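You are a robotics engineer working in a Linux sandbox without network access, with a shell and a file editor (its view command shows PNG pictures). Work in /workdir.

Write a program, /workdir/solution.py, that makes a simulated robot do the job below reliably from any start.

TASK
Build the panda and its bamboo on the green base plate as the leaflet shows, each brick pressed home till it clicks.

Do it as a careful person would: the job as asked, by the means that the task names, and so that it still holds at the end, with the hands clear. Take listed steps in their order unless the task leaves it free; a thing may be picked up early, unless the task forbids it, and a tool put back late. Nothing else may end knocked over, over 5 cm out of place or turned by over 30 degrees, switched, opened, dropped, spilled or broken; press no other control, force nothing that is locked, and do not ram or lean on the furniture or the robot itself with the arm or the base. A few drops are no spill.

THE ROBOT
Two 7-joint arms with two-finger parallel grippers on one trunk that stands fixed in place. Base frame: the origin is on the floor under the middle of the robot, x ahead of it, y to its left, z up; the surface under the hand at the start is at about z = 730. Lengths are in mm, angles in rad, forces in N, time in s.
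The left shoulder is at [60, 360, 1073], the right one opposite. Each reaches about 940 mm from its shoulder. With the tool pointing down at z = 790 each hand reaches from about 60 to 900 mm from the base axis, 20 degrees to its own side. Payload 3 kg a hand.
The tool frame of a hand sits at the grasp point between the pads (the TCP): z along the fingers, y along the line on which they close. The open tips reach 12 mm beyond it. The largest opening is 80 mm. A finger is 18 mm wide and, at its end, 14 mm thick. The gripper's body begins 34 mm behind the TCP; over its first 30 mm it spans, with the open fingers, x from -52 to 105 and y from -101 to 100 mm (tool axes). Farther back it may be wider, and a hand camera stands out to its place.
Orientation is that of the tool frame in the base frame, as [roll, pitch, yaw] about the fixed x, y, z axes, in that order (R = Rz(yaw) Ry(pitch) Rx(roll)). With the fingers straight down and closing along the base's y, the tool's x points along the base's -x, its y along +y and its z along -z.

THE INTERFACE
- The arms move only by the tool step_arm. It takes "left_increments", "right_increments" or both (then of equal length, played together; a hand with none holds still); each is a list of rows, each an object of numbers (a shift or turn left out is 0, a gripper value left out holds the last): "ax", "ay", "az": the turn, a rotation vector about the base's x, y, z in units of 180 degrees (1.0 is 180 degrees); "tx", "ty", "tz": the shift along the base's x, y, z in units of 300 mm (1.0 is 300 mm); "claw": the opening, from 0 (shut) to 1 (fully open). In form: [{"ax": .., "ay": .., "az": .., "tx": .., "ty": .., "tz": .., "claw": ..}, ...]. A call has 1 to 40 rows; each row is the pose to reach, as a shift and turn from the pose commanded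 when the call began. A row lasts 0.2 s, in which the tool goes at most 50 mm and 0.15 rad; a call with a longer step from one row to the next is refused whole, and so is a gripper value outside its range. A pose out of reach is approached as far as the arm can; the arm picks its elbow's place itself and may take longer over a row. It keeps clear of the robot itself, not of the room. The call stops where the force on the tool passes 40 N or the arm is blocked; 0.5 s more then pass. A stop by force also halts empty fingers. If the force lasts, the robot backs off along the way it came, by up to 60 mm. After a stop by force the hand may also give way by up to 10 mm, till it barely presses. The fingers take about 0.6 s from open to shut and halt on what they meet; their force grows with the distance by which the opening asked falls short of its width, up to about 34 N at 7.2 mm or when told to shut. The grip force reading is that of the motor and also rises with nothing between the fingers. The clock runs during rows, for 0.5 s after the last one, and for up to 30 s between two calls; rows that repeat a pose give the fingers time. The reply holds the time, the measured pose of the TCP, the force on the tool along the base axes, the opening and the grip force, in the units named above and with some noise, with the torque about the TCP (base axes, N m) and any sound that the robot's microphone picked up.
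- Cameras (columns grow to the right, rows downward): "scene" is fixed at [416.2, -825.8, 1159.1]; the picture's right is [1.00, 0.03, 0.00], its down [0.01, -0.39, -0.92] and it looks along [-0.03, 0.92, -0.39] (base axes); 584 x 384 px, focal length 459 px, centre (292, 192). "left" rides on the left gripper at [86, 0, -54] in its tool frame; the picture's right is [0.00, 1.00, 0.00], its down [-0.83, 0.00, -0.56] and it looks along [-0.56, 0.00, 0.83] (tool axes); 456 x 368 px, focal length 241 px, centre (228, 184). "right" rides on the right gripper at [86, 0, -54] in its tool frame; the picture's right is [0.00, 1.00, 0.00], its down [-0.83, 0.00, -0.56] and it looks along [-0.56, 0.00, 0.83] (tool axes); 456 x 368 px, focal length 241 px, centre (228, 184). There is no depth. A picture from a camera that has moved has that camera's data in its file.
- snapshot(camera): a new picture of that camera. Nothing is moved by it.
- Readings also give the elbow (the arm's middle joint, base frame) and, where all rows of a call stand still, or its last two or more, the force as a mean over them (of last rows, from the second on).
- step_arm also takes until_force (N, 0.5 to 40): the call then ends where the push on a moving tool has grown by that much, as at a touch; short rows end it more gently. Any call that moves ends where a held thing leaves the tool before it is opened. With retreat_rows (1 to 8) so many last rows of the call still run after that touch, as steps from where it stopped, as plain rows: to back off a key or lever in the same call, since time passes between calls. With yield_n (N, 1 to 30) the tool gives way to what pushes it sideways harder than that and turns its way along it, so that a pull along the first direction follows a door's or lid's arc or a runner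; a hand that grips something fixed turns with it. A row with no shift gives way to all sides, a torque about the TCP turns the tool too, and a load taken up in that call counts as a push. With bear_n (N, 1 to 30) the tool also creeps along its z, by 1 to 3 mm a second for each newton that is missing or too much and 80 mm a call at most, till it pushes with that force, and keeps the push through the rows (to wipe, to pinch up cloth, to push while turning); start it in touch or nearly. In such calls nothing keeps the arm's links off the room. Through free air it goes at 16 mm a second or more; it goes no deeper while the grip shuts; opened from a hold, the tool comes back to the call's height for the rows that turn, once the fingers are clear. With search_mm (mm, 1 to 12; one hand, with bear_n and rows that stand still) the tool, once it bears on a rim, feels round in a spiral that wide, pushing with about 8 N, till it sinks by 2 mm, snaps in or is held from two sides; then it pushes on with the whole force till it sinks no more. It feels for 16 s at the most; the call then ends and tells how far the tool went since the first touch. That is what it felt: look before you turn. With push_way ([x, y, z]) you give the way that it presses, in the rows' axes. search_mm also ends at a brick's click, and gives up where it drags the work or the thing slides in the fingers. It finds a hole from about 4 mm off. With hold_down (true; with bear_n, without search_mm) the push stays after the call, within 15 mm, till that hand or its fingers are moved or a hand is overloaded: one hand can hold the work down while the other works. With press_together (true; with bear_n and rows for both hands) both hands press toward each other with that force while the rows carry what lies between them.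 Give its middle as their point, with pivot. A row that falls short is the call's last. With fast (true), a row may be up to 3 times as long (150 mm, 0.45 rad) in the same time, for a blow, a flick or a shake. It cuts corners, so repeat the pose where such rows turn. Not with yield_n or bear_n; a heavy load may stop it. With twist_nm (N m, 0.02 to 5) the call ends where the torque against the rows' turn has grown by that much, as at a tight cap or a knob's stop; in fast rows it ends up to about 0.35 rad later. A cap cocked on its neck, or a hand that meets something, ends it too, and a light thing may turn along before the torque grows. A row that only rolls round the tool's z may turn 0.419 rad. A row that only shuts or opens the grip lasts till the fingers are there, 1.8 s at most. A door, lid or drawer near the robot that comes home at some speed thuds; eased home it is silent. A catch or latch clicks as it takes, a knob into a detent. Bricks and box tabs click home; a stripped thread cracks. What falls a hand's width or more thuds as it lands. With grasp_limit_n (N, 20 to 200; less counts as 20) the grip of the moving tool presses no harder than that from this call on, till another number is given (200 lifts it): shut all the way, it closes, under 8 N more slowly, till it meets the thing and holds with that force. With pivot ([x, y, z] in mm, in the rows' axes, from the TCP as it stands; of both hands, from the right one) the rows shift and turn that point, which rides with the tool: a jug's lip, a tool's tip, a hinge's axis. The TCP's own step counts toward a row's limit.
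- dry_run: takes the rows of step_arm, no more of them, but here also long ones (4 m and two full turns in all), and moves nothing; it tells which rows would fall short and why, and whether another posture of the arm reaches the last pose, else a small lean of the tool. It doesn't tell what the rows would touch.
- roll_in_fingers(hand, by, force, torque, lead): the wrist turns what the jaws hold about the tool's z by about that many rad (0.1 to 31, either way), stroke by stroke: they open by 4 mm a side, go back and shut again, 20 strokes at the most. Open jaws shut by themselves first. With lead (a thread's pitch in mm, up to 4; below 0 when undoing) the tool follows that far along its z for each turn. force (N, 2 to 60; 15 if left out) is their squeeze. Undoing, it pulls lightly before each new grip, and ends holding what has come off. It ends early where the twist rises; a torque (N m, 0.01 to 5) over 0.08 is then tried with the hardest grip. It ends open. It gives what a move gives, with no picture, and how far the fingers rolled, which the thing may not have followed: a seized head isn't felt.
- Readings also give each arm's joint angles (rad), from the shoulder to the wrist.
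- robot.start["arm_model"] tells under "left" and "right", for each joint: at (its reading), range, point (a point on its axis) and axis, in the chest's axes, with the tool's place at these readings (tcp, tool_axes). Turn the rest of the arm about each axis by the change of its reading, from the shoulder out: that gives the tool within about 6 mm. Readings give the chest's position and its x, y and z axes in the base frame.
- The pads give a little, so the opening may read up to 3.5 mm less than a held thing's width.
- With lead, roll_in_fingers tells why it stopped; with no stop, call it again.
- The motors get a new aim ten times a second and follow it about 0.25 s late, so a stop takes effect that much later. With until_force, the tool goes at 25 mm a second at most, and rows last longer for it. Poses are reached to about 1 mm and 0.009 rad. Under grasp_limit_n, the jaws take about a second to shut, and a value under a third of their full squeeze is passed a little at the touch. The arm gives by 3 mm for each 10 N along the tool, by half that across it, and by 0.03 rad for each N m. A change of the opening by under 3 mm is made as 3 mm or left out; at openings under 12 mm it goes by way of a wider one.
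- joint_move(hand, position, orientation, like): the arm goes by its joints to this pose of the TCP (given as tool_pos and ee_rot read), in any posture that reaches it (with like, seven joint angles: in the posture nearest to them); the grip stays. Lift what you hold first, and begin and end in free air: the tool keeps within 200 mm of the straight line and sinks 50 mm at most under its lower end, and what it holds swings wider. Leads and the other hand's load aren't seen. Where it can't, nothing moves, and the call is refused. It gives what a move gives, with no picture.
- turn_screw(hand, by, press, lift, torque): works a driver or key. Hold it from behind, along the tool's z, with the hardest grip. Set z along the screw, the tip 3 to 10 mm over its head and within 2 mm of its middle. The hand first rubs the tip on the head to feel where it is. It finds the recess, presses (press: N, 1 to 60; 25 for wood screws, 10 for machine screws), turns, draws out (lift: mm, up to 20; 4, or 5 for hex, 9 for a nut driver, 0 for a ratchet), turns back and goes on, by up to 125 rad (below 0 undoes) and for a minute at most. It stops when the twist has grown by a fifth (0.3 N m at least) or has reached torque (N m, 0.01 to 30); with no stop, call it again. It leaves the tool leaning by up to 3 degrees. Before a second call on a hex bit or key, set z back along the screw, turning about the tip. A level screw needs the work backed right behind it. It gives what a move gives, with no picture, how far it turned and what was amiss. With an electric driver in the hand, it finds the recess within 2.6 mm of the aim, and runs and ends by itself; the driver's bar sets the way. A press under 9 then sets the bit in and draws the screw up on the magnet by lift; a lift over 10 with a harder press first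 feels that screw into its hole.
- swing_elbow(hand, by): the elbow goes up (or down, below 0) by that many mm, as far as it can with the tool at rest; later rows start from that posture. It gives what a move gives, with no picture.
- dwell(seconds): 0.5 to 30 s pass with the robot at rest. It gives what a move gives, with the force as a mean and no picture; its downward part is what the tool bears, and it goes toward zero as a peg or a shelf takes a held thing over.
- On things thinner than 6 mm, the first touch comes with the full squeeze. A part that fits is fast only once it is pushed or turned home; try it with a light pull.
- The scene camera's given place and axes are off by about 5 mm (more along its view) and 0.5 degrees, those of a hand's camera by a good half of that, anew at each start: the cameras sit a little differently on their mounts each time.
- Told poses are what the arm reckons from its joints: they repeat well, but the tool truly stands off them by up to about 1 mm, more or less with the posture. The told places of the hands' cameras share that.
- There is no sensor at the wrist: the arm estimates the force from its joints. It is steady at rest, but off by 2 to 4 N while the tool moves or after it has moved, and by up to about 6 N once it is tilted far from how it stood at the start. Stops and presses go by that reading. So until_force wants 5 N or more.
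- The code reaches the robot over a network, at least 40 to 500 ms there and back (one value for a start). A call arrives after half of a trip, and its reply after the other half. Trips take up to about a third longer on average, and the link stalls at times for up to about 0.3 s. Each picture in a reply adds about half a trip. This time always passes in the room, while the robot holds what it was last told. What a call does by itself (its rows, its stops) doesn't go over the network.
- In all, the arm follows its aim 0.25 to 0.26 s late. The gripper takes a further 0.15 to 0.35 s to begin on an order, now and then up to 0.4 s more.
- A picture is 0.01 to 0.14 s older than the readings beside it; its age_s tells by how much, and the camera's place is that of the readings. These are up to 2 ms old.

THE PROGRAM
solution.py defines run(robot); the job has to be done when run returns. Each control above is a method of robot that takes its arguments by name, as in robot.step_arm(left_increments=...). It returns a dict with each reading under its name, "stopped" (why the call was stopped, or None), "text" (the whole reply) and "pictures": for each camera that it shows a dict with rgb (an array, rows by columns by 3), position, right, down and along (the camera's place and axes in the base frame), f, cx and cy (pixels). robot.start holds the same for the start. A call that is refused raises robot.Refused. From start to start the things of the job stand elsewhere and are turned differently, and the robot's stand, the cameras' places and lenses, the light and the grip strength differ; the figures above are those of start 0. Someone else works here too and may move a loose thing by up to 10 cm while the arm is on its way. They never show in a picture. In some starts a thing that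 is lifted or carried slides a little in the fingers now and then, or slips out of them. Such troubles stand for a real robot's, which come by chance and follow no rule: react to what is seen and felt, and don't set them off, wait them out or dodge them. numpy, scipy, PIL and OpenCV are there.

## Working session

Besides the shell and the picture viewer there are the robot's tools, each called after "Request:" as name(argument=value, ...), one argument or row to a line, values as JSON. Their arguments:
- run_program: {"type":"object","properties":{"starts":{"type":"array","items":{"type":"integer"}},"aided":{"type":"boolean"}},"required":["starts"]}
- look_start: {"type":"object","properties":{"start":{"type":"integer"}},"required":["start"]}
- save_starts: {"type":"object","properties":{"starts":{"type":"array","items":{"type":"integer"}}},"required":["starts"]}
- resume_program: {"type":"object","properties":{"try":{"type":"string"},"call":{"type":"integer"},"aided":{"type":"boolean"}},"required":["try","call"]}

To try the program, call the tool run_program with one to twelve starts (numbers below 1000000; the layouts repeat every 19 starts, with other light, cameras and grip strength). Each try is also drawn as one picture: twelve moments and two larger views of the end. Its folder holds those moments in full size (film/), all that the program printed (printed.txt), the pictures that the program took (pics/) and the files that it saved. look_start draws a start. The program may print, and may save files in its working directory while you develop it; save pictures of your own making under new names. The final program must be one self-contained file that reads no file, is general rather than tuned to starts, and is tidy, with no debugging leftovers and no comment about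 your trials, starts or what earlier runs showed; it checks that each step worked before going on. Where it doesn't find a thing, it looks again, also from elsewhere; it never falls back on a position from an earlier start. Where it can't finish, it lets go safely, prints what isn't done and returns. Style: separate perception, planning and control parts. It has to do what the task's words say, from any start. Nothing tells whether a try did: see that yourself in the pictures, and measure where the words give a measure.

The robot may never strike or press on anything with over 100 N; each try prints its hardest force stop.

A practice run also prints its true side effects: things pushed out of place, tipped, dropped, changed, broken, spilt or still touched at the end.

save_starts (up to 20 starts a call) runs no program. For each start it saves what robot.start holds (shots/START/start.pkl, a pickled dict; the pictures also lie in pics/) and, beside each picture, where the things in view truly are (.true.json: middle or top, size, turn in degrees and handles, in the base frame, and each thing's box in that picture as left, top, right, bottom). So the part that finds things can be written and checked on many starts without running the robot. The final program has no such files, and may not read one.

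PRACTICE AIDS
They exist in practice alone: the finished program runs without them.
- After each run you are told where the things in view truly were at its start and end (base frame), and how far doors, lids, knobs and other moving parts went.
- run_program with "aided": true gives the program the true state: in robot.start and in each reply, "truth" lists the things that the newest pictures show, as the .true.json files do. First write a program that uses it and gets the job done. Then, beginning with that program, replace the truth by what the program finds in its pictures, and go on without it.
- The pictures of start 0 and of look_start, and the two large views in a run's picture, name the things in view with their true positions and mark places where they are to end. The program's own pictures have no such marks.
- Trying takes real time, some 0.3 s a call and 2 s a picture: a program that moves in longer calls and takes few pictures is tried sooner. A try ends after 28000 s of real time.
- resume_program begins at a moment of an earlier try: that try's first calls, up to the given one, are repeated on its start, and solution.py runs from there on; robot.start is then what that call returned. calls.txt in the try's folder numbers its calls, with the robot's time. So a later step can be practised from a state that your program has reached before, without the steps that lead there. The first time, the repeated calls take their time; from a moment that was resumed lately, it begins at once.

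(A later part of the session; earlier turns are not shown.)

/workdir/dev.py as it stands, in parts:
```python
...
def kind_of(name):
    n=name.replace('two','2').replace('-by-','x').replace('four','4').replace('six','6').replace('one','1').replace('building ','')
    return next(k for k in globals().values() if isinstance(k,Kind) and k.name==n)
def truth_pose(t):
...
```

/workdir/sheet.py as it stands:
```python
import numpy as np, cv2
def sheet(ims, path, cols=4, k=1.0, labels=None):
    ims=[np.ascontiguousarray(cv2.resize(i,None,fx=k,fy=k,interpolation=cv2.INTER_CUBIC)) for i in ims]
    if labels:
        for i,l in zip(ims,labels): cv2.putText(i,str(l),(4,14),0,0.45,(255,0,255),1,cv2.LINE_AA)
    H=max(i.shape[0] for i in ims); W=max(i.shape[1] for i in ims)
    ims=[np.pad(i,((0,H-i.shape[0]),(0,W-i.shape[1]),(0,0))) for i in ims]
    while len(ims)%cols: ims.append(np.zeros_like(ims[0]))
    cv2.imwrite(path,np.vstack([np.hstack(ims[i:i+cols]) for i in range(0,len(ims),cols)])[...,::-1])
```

View /workdir/v/a.png

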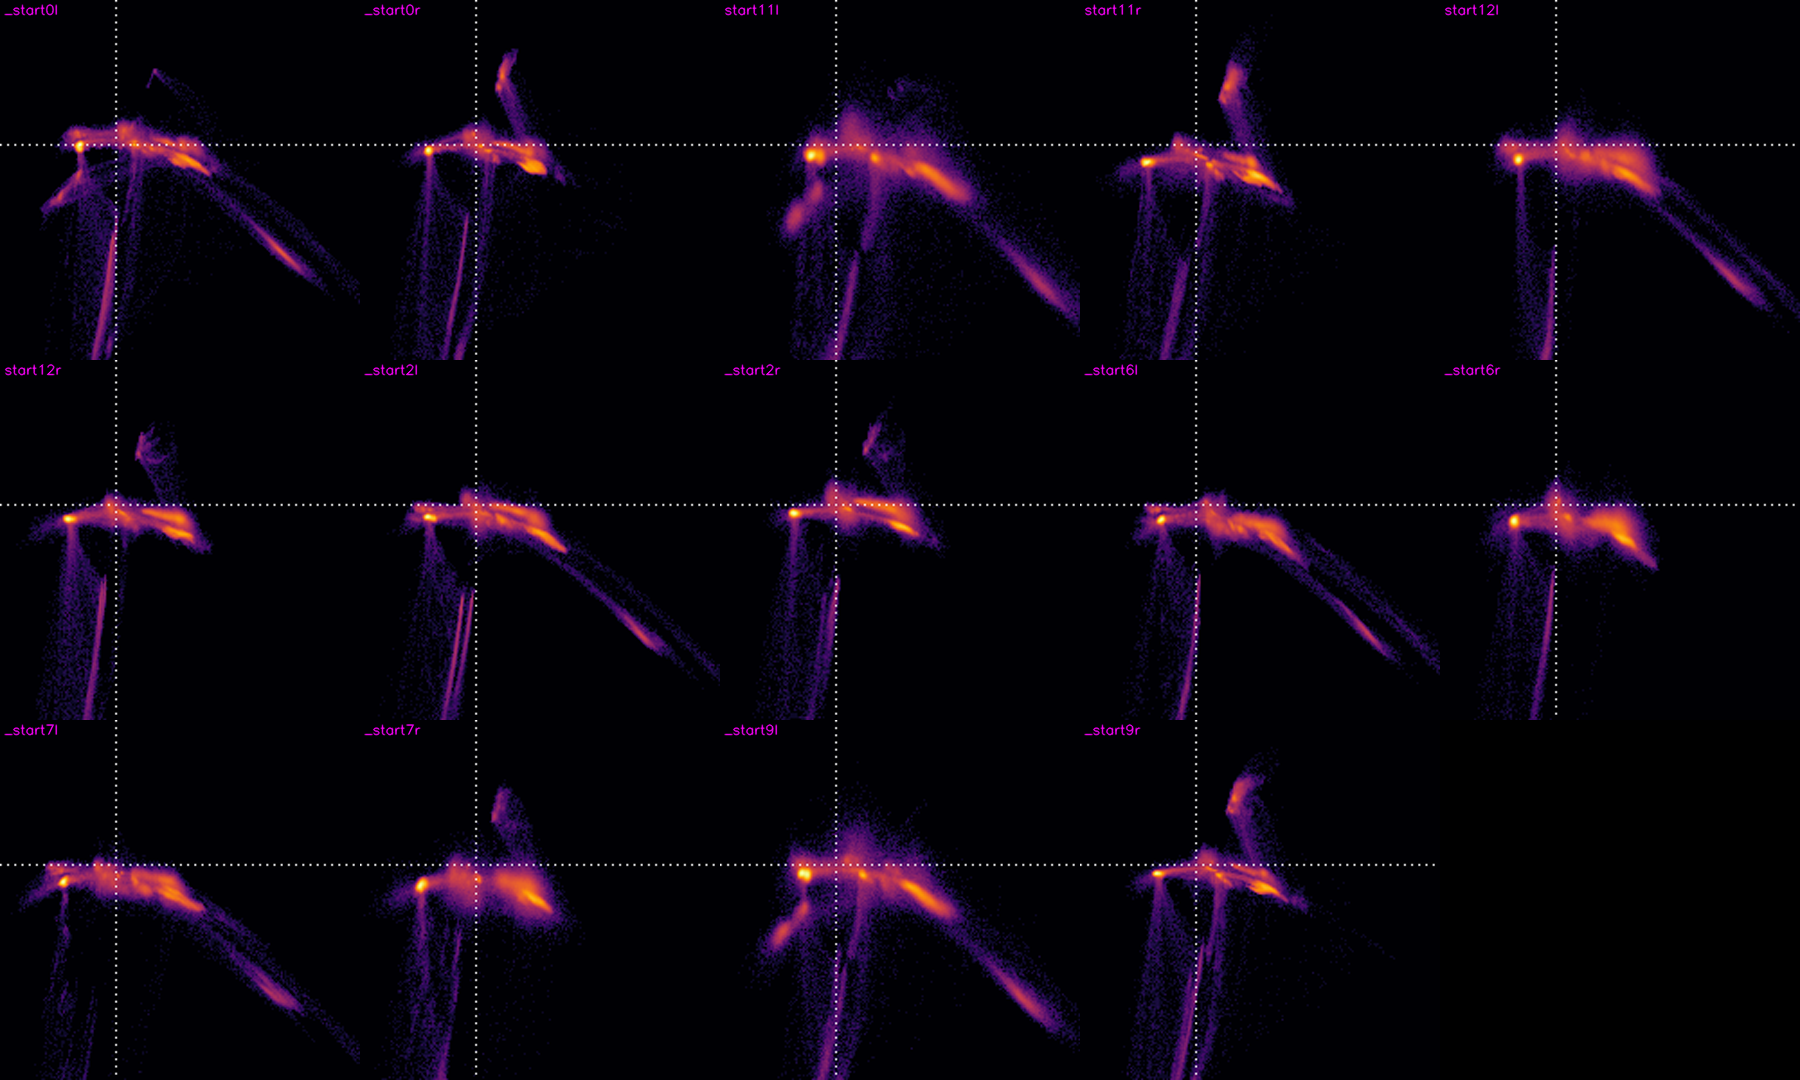

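View /workdir/v/b.png

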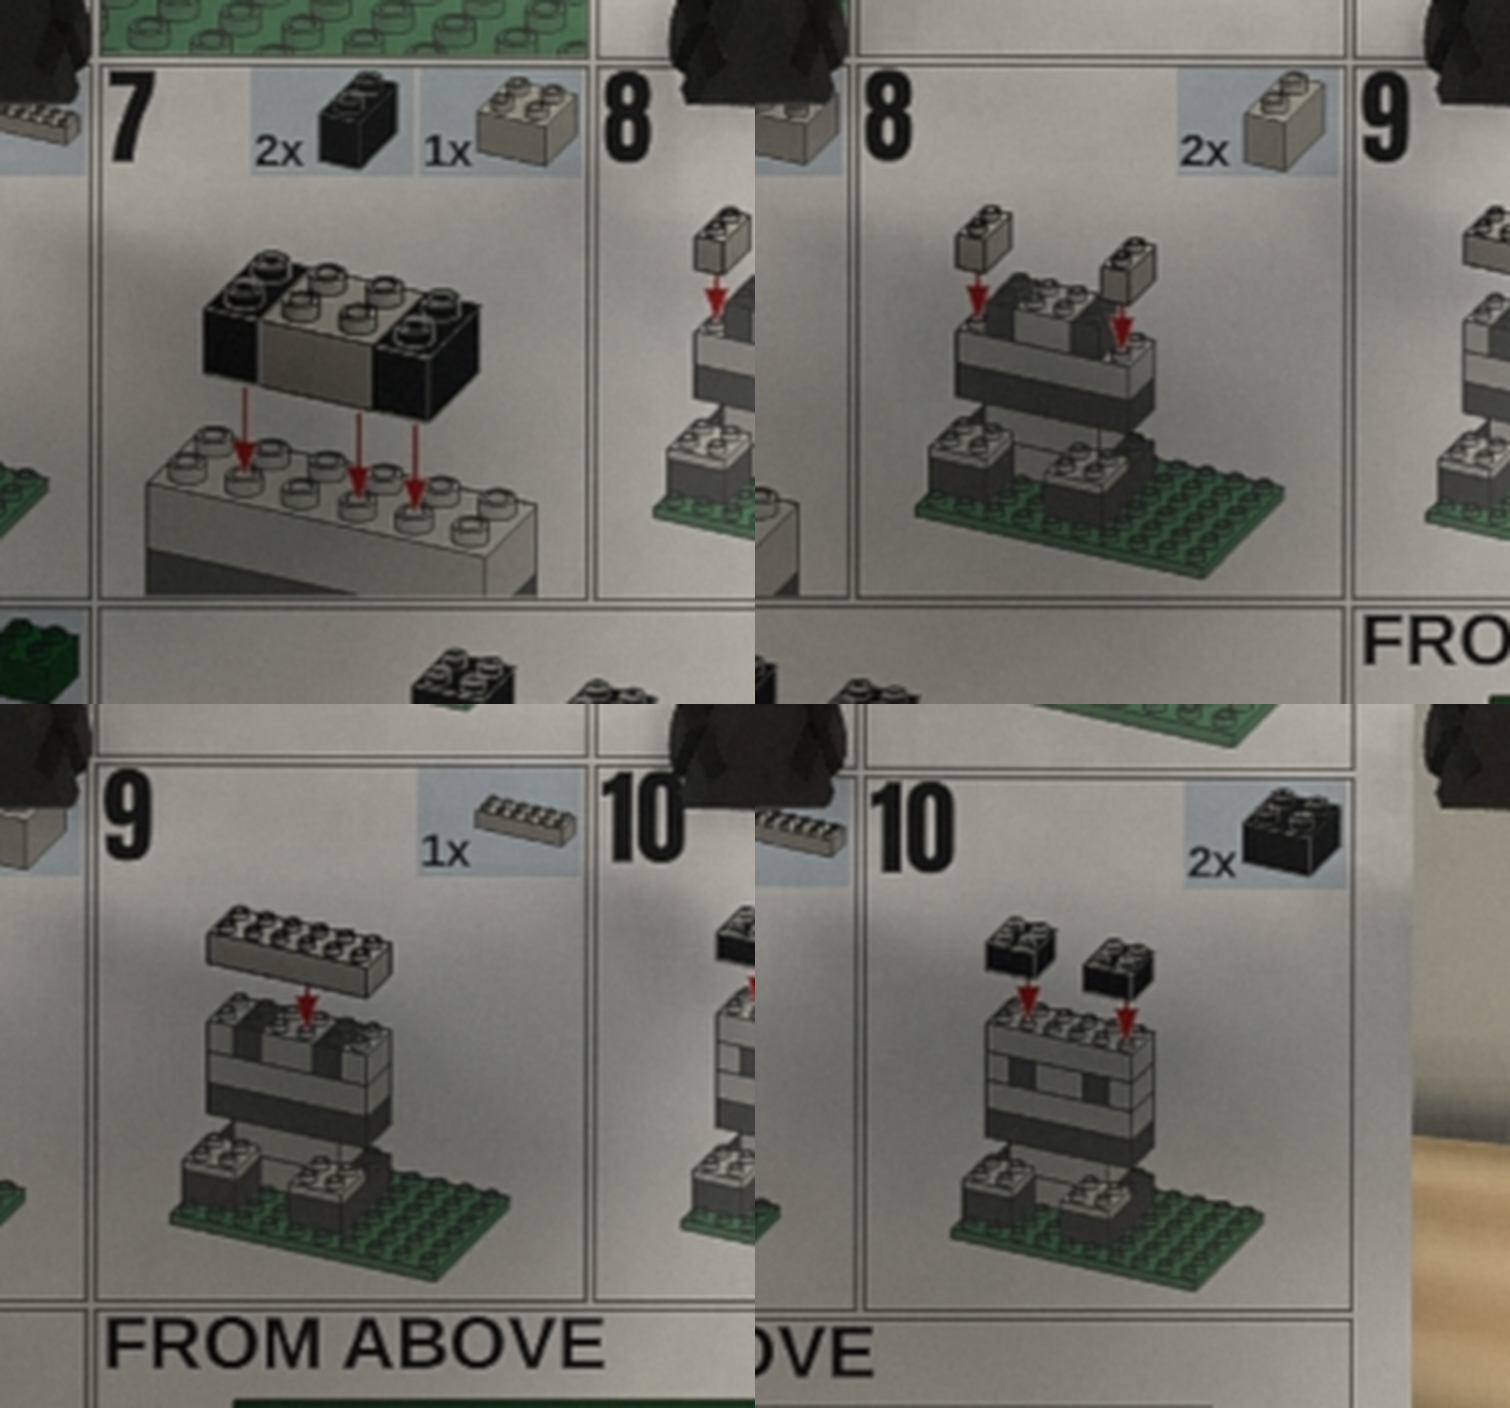

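```bash
cd /workdir; rm -f v/*.png; python3 - <<'EOF'
import pickle,glob
print({t['name'] for d in glob.glob('runs/00[78]_*') for t in pickle.load(open(d+'/pics.pkl','rb'))[1]})
EOF
sed -i "s/    return next(k for k in globals().values() if isinstance(k,Kind) and k.name==n)/    return next((k for k in globals().values() if isinstance(k,Kind) and k.name==n),ORANGE_2X2)/" dev.py; python3 t.py | tail -2
```

```text
{'green base plate', 'black two-by-six brick', 'white two-by-six brick', 'yellow two-by-two brick', 'white two-by-two building plate', 'white two-by-four brick', 'black one-by-two brick', 'white two-by-two brick', 'white one-by-two brick', 'black two-by-four brick', 'green two-by-two brick', 'black two-by-two brick'}
runs/008_start7 [557.5 -10. ] 0.0 [360. 861.] 2.880706787109375
runs/008_start9 [410.33  43.8 ] 89.67446899414062 [862.61 362.89] 2.543457269668579
```

View /workdir/v/a.png

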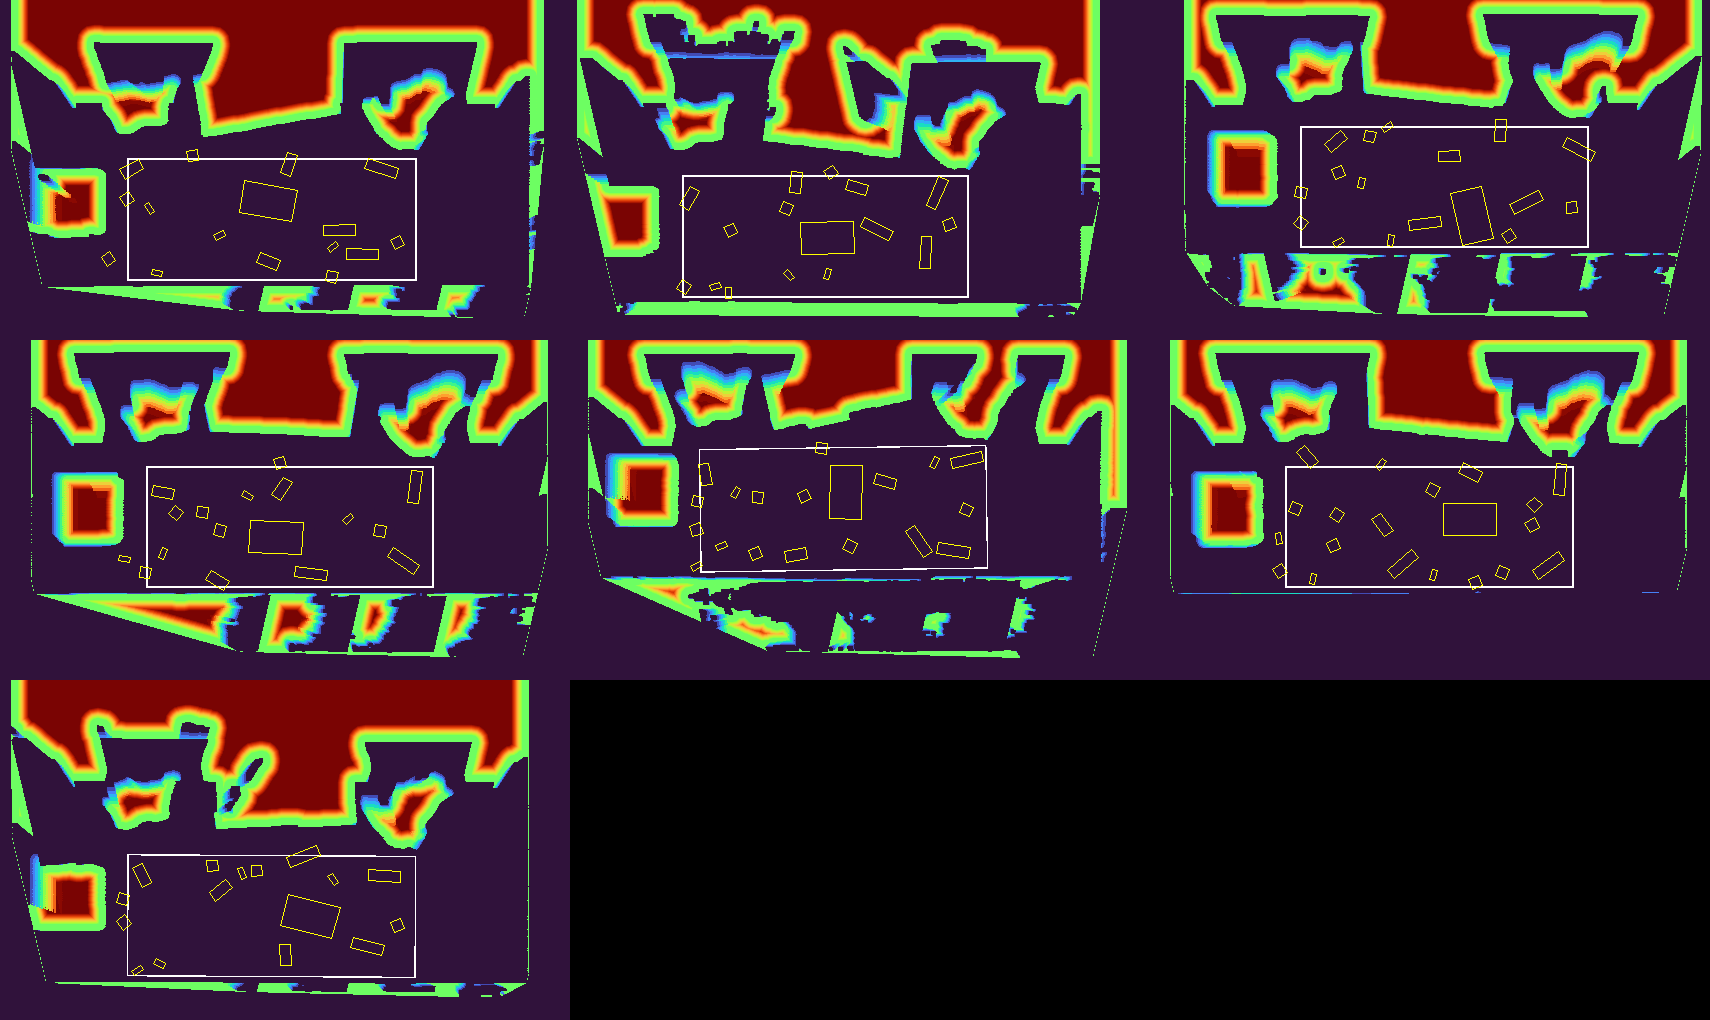

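```bash
cd /workdir && ls -la . src && wc -l src/*.py dev.py
```

```text
.:
total 76
drwxr-xr-x  8 agent agent  4096 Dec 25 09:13 .
drwxr-xr-x 22 root  root   4096 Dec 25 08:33 ..
-rw-r--r--  1 agent agent  1391 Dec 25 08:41 base.py
-rw-r--r--  1 agent agent  1908 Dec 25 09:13 dev.py
drwxr-xr-x  2 agent agent  4096 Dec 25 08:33 pics
drwxr-xr-x 14 agent agent  4096 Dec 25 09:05 runs
-rw-r--r--  1 agent agent   594 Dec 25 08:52 sheet.py
drwxr-xr-x 21 agent agent  4096 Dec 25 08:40 shots
-rw-r--r--  1 agent agent 21381 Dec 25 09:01 solution.py
drwxr-xr-x  2 agent agent  4096 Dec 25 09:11 src
drwxr-xr-x  3 agent agent  4096 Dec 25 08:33 start0
-rw-r--r--  1 agent agent  1483 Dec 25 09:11 t.py
drwxr-xr-x  2 agent agent  4096 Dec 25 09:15 v

src:
total 52
drwxr-xr-x 2 agent agent  4096 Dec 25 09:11 .
drwxr-xr-x 8 agent agent  4096 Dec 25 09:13 ..
-rw-r--r-- 1 agent agent  3720 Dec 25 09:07 a_model.py
-rw-r--r-- 1 agent agent 15552 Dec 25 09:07 b_edges.py
-rw-r--r-- 1 agent agent  7028 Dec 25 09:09 c_colour.py
-rw-r--r-- 1 agent agent  4714 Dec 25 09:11 d_table.py
-rw-r--r-- 1 agent agent  2147 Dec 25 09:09 h_path.py
-rw-r--r-- 1 agent agent  2549 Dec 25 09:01 m_arm.py
  108 src/a_model.py
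  279 src/b_edges.py
  136 src/c_colour.py
   90 src/d_table.py
   47 src/h_path.py
   54 src/m_arm.py
   33 dev.py
  747 total
```

```bash
cd /workdir && cat src/a_model.py src/b_edges.py
```

```text
"""Builds the brick panda and its bamboo on the green base plate, as the leaflet shows.

Parts: the bricks and the leaflet's steps; perception (colour maps, edge models fitted to the hand
cameras' pictures); planning (grips, clearances, reach); control (arm moves, picking, pressing).
Lengths are in mm, angles in rad, forces in N; poses are 4 x 4 matrices in the base frame.
"""
from collections import namedtuple
from functools import cached_property, lru_cache
from itertools import product

import cv2
import numpy as np
from scipy.optimize import least_squares
from scipy.spatial.transform import Rotation

# ======================================================================================
# The bricks and the leaflet
# ======================================================================================

PITCH = 16.0
BRICK_HEIGHT = 19.2
PLATE_HEIGHT = 6.4
PLAY = 0.1                  # a brick's side stands this far inside its grid cell
STUD_RADIUS = 4.7
BORE_RADIUS = 2.8
STUD_HEIGHT = 4.2

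# A kind's own frame: origin in the middle of its underside, x along its length, z up.
Kind = namedtuple("Kind", "name colour length width height")
BASE_PLATE = Kind("green base plate", "green", 10, 6, PLATE_HEIGHT)
WHITE_PLATE = Kind("white 2x2 plate", "white", 2, 2, PLATE_HEIGHT)
WHITE_1X2 = Kind("white 1x2 brick", "white", 2, 1, BRICK_HEIGHT)
WHITE_2X2 = Kind("white 2x2 brick", "white", 2, 2, BRICK_HEIGHT)
WHITE_2X4 = Kind("white 2x4 brick", "white", 4, 2, BRICK_HEIGHT)
WHITE_2X6 = Kind("white 2x6 brick", "white", 6, 2, BRICK_HEIGHT)
BLACK_1X2 = Kind("black 1x2 brick", "black", 2, 1, BRICK_HEIGHT)
BLACK_2X2 = Kind("black 2x2 brick", "black", 2, 2, BRICK_HEIGHT)
BLACK_2X4 = Kind("black 2x4 brick", "black", 4, 2, BRICK_HEIGHT)
BLACK_2X6 = Kind("black 2x6 brick", "black", 6, 2, BRICK_HEIGHT)
GREEN_2X2 = Kind("green 2x2 brick", "green", 2, 2, BRICK_HEIGHT)
ORANGE_2X2 = Kind("orange 2x2 brick", "orange", 2, 2, BRICK_HEIGHT)

# A box with studs, square to the axes of the body that it belongs to.
Block = namedtuple("Block", "colour x y z columns rows height")


def own_block(kind):
    return Block(kind.colour, 0.0, 0.0, 0.0, kind.length, kind.width, kind.height)


# ======================================================================================
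# Geometry
# ======================================================================================

def turn(vector):
    return Rotation.from_rotvec(vector).as_matrix()


def turn_vector(matrix):
    return Rotation.from_matrix(matrix[:3, :3]).as_rotvec()


def pose(position=(0, 0, 0), rotation=None):
    matrix = np.eye(4)
    matrix[:3, 3] = position
    if rotation is not None:
        matrix[:3, :3] = rotation
    return matrix


def flat_pose(x, y, z, yaw):
    return pose((x, y, z), turn((0, 0, yaw)))


def inverse(matrix):
    return pose(-matrix[:3, :3].T @ matrix[:3, 3], matrix[:3, :3].T)


def apply(matrix, points):
    return np.asarray(points, float) @ matrix[:3, :3].T + matrix[:3, 3]


def nudged(matrix, step):
    """The pose shifted by step[:3] and turned about its origin by step[3:], in the outer frame's axes."""
    return pose(matrix[:3, 3] + step[:3], turn(step[3:]) @ matrix[:3, :3])


def difference(matrix, reference):
    """The step that nudges reference into matrix."""
    return np.r_[matrix[:3, 3] - reference[:3, 3], turn_vector(matrix[:3, :3] @ reference[:3, :3].T)]


def yaw_of(matrix):
    return np.arctan2(matrix[1, 0], matrix[0, 0])


def tilt_of(matrix):
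    return np.arccos(np.clip(matrix[2, 2], -1, 1))


def wrapped(angle, period=2 * np.pi):
    return (angle + period / 2) % period - period / 2


def box_corners(low, high):
    return np.array(list(product(*zip(low, high))), float)


# ======================================================================================
# Perception: pictures and edge models
# ======================================================================================

class View:
    """A picture with its camera's pose (x right, y down, z along the view)."""

    def __init__(self, picture, camera):
        self.rgb = np.asarray(picture["rgb"])[..., :3]
        self.camera = camera
        self.focal = picture["f"]
        self.centre = np.array([picture["cx"], picture["cy"]]) - 0.5
        self.hidden = np.zeros(self.rgb.shape[:2], np.uint8)
        self.smooth = cv2.GaussianBlur(self.rgb.astype(np.float32), (0, 0), 0.6)
        self.slope_x = cv2.Scharr(self.smooth, cv2.CV_32F, 1, 0, scale=1 / 32)
        self.slope_y = cv2.Scharr(self.smooth, cv2.CV_32F, 0, 1, scale=1 / 32)
        self.grain = max(0.4, float(np.percentile(np.linalg.norm(self.slope_x, axis=2), 40)))

    @property
    def eye(self):
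        return self.camera[:3, 3]

    def project(self, points):
        local = (points - self.eye) @ self.camera[:3, :3]
        return local[..., :2] / np.maximum(local[..., 2:], 1.0) * self.focal + self.centre

    def on_level(self, pixels, z):
        """Where the rays through these pixels meet the level z."""
        flat = (np.asarray(pixels, float) - self.centre) / self.focal
        rays = np.concatenate([flat, np.ones(flat.shape[:-1] + (1,))], -1) @ self.camera[:3, :3].T
        return self.eye + rays * (z - self.eye[2]) / np.minimum(rays[..., 2:], -1e-3)

    def outline(self, corners, grow=0):
        """Mask of the convex body with these corners."""
        mask = np.zeros_like(self.hidden)
        hull = cv2.convexHull(np.round(self.project(corners) * 16).astype(np.int32))
        cv2.fillConvexPoly(mask, hull, 1, shift=4)
        return cv2.dilate(mask, np.ones((2 * grow + 1,) * 2, np.uint8)) if grow else mask

    def shows(self, pixels, hidden=None, margin=3):
        rows, columns = self.hidden.shape
        x, y = np.round(pixels).astype(int).T
        inside = (x >= margin) & (x < columns - margin) & (y >= margin) & (y < rows - margin)
        mask = self.hidden if hidden is None else self.hidden | hidden
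        return inside & (mask[y.clip(0, rows - 1), x.clip(0, columns - 1)] == 0)

    def sample(self, image, pixels):
        return cv2.remap(image, pixels.astype(np.float32), None, cv2.INTER_CUBIC, borderMode=cv2.BORDER_REPLICATE)

    def edge_profiles(self, pixels, normals, offsets):
        """The colour slope along each normal at the offsets, less the slope across it."""
        taps = pixels[:, None] + normals[:, None] * offsets[None, :, None]
        slope_x, slope_y = self.sample(self.slope_x, taps), self.sample(self.slope_y, taps)
        nx, ny = normals[:, 0, None, None], normals[:, 1, None, None]
        along = np.linalg.norm(slope_x * nx + slope_y * ny, axis=2)
        across = np.linalg.norm(slope_y * nx - slope_x * ny, axis=2)
        return along, across

    @cached_property
    def edge_field(self):
        """Thinned edges as vectors of twice their normal's angle, so that both polarities count alike."""
        xx, yy = (self.slope_x ** 2).sum(2), (self.slope_y ** 2).sum(2)
        xy = 2 * (self.slope_x * self.slope_y).sum(2)
        power = np.hypot(xx - yy, xy) + 1e-6
        angle = 0.5 * np.arctan2(xy, xx - yy)
        normal = np.dstack([np.cos(angle), np.sin(angle)])
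        grid = np.dstack(np.meshgrid(np.arange(xx.shape[1]), np.arange(xx.shape[0])))
        ridge = (power >= self.sample(power, grid + normal)) & (power >= self.sample(power, grid - normal))
        weight = ridge / (power + (5 * self.grain) ** 2)
        return 2.2 * cv2.GaussianBlur(np.dstack([(xx - yy) * weight, xy * weight]).astype(np.float32), (0, 0), 0.9)


class EdgeModel:
    """Points along the edges of a body of blocks, with their tangents."""

    def __init__(self, blocks, spacing=1.5):
        self.blocks = blocks
        half = np.array([(b.columns * PITCH / 2, b.rows * PITCH / 2, 0) for b in blocks])
        middle = np.array([(b.x, b.y, b.z) for b in blocks])
        self.low = middle - half + (PLAY, PLAY, 0)
        self.high = middle + half - (PLAY, PLAY, 0) + [(0, 0, b.height) for b in blocks]
        studs = np.array([(b.x + (i - (b.columns - 1) / 2) * PITCH, b.y + (j - (b.rows - 1) / 2) * PITCH, b.z + b.height)
                          for b in blocks for i in range(b.columns) for j in range(b.rows)])
        self.studs = studs[self._block_at(studs + (0, 0, 1)) < 0]
        parts = [*self._box_edges(spacing), *self._stud_edges(spacing)]
        self.points = np.concatenate([p[0] for p in parts])
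        self.tangents = np.concatenate([np.broadcast_to(p[1], p[0].shape) for p in parts])
        self.group = np.concatenate([np.full(len(p[0]), p[2]) for p in parts])
        self.owner = np.concatenate([np.broadcast_to(p[3], len(p[0])) for p in parts])

    BOX, RIM, BORE, FOOT = range(4)

    def _block_at(self, points):
        inside = ((points[:, None] > self.low) & (points[:, None] < self.high)).all(2)
        return np.where(inside.any(1), inside.argmax(1), -1)

    def _box_edges(self, spacing):
        """All box edges but for the seams between flush blocks of one colour."""
        colours = np.array([b.colour for b in self.blocks] + [""])
        for index, (low, high) in enumerate(zip(self.low, self.high)):
            for axis, sides in product(range(3), product((0, 1), repeat=2)):
                length = high[axis] - low[axis]
                count = max(2, round((length - 2) / spacing))
                points = np.zeros((count, 3))
                points[:, axis] = low[axis] + 1 + (length - 2) * (np.arange(count) + 0.5) / count
                outward = []
                for other, side in zip([a for a in range(3) if a != axis], sides):
                    points[:, other] = (low, high)[side][other]
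                    outward.append(np.eye(3)[other] * (side - 0.5))
                first, second, diagonal = (colours[self._block_at(points + a * outward[0] + b * outward[1])]
                                           for a, b in ((1, -1), (-1, 1), (1, 1)))
                own = colours[index]
                seam = ((first == own) & (second == "") | (second == own) & (first == "")) & (diagonal == "")
                buried = (first != "") & (second != "")
                yield points[~seam & ~buried], np.eye(3)[axis], self.BOX, index

    def _stud_edges(self, spacing):
        owners = self._block_at(self.studs - (0, 0, 1))
        for radius, z, group in ((STUD_RADIUS, STUD_HEIGHT, self.RIM), (BORE_RADIUS, STUD_HEIGHT, self.BORE),
                                 (STUD_RADIUS, 0.0, self.FOOT)):
            count = 2 * max(3, round(np.pi * radius / spacing / 1.3))
            angle = 2 * np.pi * (np.arange(count) + 0.5) / count
            ring = np.stack([radius * np.cos(angle), radius * np.sin(angle), np.full(count, z)], 1)
            tangent = np.stack([-np.sin(angle), np.cos(angle), np.zeros(count)], 1)
            yield ((self.studs[:, None] + ring).reshape(-1, 3), np.tile(tangent, (len(self.studs), 1)),
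                   group, np.repeat(owners, count))

    def unobstructed(self, eye):
        """Which points the body itself leaves open to an eye at this place of its own frame."""
        rays = eye - self.points
        rays = np.where(np.abs(rays) < 1e-6, 1e-6, rays)
        near = (self.low + 0.03 - self.points[:, None]) / rays[:, None]
        far = (self.high - 0.03 - self.points[:, None]) / rays[:, None]
        enter, leave = np.minimum(near, far).max(2), np.maximum(near, far).min(2)
        clear = ~((enter < leave) & (leave > 0)).any(1)
        index = np.flatnonzero(clear)
        points, rays = self.points[index], rays[index]
        foot = (self.studs[:, 2] - points[:, 2:]) / rays[:, 2:]
        top = foot + (STUD_HEIGHT - 0.05) / rays[:, 2:]
        first, last = np.maximum(np.minimum(foot, top), 0), np.maximum(foot, top)
        dx, dy = self.studs[:, 0] - points[:, :1], self.studs[:, 1] - points[:, 1:2]
        closest = (dx * rays[:, :1] + dy * rays[:, 1:2]) / (rays[:, :1] ** 2 + rays[:, 1:2] ** 2)
        closest = np.minimum(np.maximum(closest, first), last)
        gap = np.hypot(dx - closest * rays[:, :1], dy - closest * rays[:, 1:2])
        clear[index] = ~((last > 0) & (gap < STUD_RADIUS - 0.05)).any(1)
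        return clear

    def corners(self, index=0):
        """Corners of a hull round one block and its studs."""
        low, high = self.low[index], self.high[index]
        inset = np.array([1, 1, 0]) * (PITCH / 2 - STUD_RADIUS)
        return np.r_[box_corners(low, high), box_corners(low + inset, high - inset + (0, 0, STUD_HEIGHT))]

    def seen(self, view, placed, hidden=None):
        """Indices of the points that the view shows of the body at this pose."""
        index = np.flatnonzero(self.unobstructed(apply(inverse(placed), view.eye)))
        points = apply(placed, self.points[index])
        ahead = (points - view.eye) @ view.camera[:3, 2] > 15
        return index[ahead & view.shows(view.project(points), hidden)]

    def image_edges(self, view, placed, index):
        """Base-frame places, pixels and image normals of some of the points."""
        points = apply(placed, self.points[index])
        pixels = view.project(points)
        way = view.project(points + 0.1 * self.tangents[index] @ placed[:3, :3].T) - pixels
        way /= np.maximum(np.linalg.norm(way, axis=1, keepdims=True), 1e-9)
        return points, pixels, np.stack([-way[:, 1], way[:, 0]], 1)


@lru_cache(maxsize=None)
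def edge_model(blocks, spacing=1.5):
    return EdgeModel(blocks, spacing)


def nearest_edges(view, pixels, normals, reach):
    """For each pixel the offset along its normal to the likeliest edge, and how distinct that is (0 to 1)."""
    step = 0.5
    count = int(np.ceil((reach * 2 + 0.5) / step))
    offsets = np.arange(-count, count + 1) * step
    along, across = view.edge_profiles(pixels, normals, offsets)
    before, peak, after = along[:, :-2], along[:, 1:-1], along[:, 2:]
    is_peak = (peak >= before) & (peak > after)
    place = offsets[1:-1] + step * 0.5 * (before - after) / np.minimum(before - 2 * peak + after, -1e-6)
    place = np.where(is_peak, place, 0.0)
    distinct = peak ** 2 / (peak ** 2 + 4 * across[:, 1:-1] ** 2 + (4 * view.grain) ** 2) * is_peak
    best = (distinct * peak ** 0.3 * np.exp(-0.5 * (place / reach) ** 2)).argmax(1)
    rows = np.arange(len(pixels))
    return place[rows, best], distinct[rows, best]


Fit = namedtuple("Fit", "pose support information count")


def fit_pose(model, views, guess, spread, reaches=(2.5, 1.8, 1.2, 0.9, 0.7, 0.7), prior=None, hidden=None):
    """Draws the model's edges onto those of the views.

    spread holds the standard deviations of the pose about prior (the guess, if left out), or is its
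    information matrix. The fit's support is the share of the model's points that found an edge.
    """
    prior = guess if prior is None else prior
    spread = np.asarray(spread, float)
    firmness = spread if spread.ndim == 2 else np.diag(spread ** -2.0)
    placed, support, information, count = guess, 0.0, firmness, 0
    for round_, reach in enumerate(reaches):
        if round_ % 3 == 0:
            shown = [(view, model.seen(view, placed, hidden)) for view in views]
            shown = [(view, index) for view, index in shown if len(index)]
            count = sum(len(index) for _, index in shown)
            if count < 12:
                return Fit(guess, 0.0, firmness, count)
        slopes, offsets, weights = [], [], []
        for view, index in shown:
            points, pixels, normals = model.image_edges(view, placed, index)
            offset, distinct = nearest_edges(view, pixels, normals, reach)
            depth = (points - view.eye) @ view.camera[:3, 2]
            inward = -(normals * (pixels - view.centre)).sum(1) / view.focal
            pull = np.c_[normals, inward] @ view.camera[:3, :3].T * (view.focal / depth)[:, None]
            slopes.append(np.c_[pull, np.cross(points - placed[:3, 3], pull)])
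            offsets.append(offset)
            weights.append(distinct * np.where(model.group[index] == model.BOX, 1.0, 0.5))
        slopes, offsets, weights = map(np.concatenate, (slopes, offsets, weights))
        away = difference(placed, prior)
        step = np.zeros(6)
        for _ in range(4):
            miss = offsets - slopes @ step
            weight = weights / (1 + (miss / (0.6 * reach)) ** 2) ** 2
            information = slopes.T @ (slopes * weight[:, None]) + firmness
            step = np.linalg.solve(information, slopes.T @ (weight * offsets) - firmness @ away)
        placed = nudged(placed, step)
        support = float((weights * np.exp(-0.5 * ((offsets - slopes @ step) / 0.7) ** 2)).sum()
                        / sum(np.where(model.group[index] == model.BOX, 1.0, 0.5).sum() for _, index in shown))
    return Fit(placed, support, information, count)


def match_scores(view, model, placed, radius, region=None, hidden=None):
    """How well the body's picture matches the view at each shift of up to radius pixels.

    With a region (a map of the body's colour), its outline also has to enclose that colour.
    """
    index = model.seen(view, placed, hidden)
    if len(index) < 12:
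        return np.zeros((2 * radius + 1,) * 2)
    _, pixels, normals = model.image_edges(view, placed, index)
    low = np.floor(pixels.min(0)).astype(int) - 5
    size = np.ceil(pixels.max(0)).astype(int) + 6 - low
    weights = np.where(model.group[index] == model.BOX, 1.0, 0.5)
    doubled = np.stack([normals[:, 0] ** 2 - normals[:, 1] ** 2, 2 * normals[:, 0] * normals[:, 1]], 1)
    template = np.zeros((size[1], size[0], 2), np.float32)
    np.add.at(template, tuple((np.round(pixels).astype(int) - low).T[::-1]), doubled * (weights / weights.sum())[:, None])
    scores = cv2.matchTemplate(window(view.edge_field, low - radius, size + 2 * radius), template, cv2.TM_CCORR)
    if region is not None:
        inside, ring = inside_and_ring(window(view.outline(apply(placed, model.corners())), low, size))
        template = (inside / max(inside.sum(), 1) - ring / max(ring.sum(), 1)).astype(np.float32)
        scores = scores + cv2.matchTemplate(window(region, low - radius, size + 2 * radius), template, cv2.TM_CCORR)
    return scores


def window(image, low, size):
    """A cut of the image, filled up with zeros beyond its border."""
    shift = np.float32([[1, 0, -low[0]], [0, 1, -low[1]]])
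    return cv2.warpAffine(image, shift, (int(size[0]), int(size[1])), flags=cv2.INTER_NEAREST)


def inside_and_ring(outline):
    """The inner part of a mask, and a band a little outside it."""
    def disc(radius):
        return cv2.getStructuringElement(cv2.MORPH_ELLIPSE, (2 * radius + 1,) * 2)
    return cv2.erode(outline, disc(1)) > 0, cv2.dilate(outline, disc(4)) > cv2.dilate(outline, disc(1))


def slide_to_match(view, model, placed, radius, region=None, hidden=None, anchor=None):
    """The best score within radius pixels, and the pose slid there at its own height."""
    scores = match_scores(view, model, placed, radius, region, hidden)
    row, column = np.unravel_index(scores.argmax(), scores.shape)
    anchor = apply(placed, (0, 0, model.high[0, 2])) if anchor is None else anchor
    there = view.on_level(view.project(anchor) + (column - radius, row - radius), anchor[2])
    return float(scores[row, column]), nudged(placed, np.r_[there - anchor, 0, 0, 0])
```

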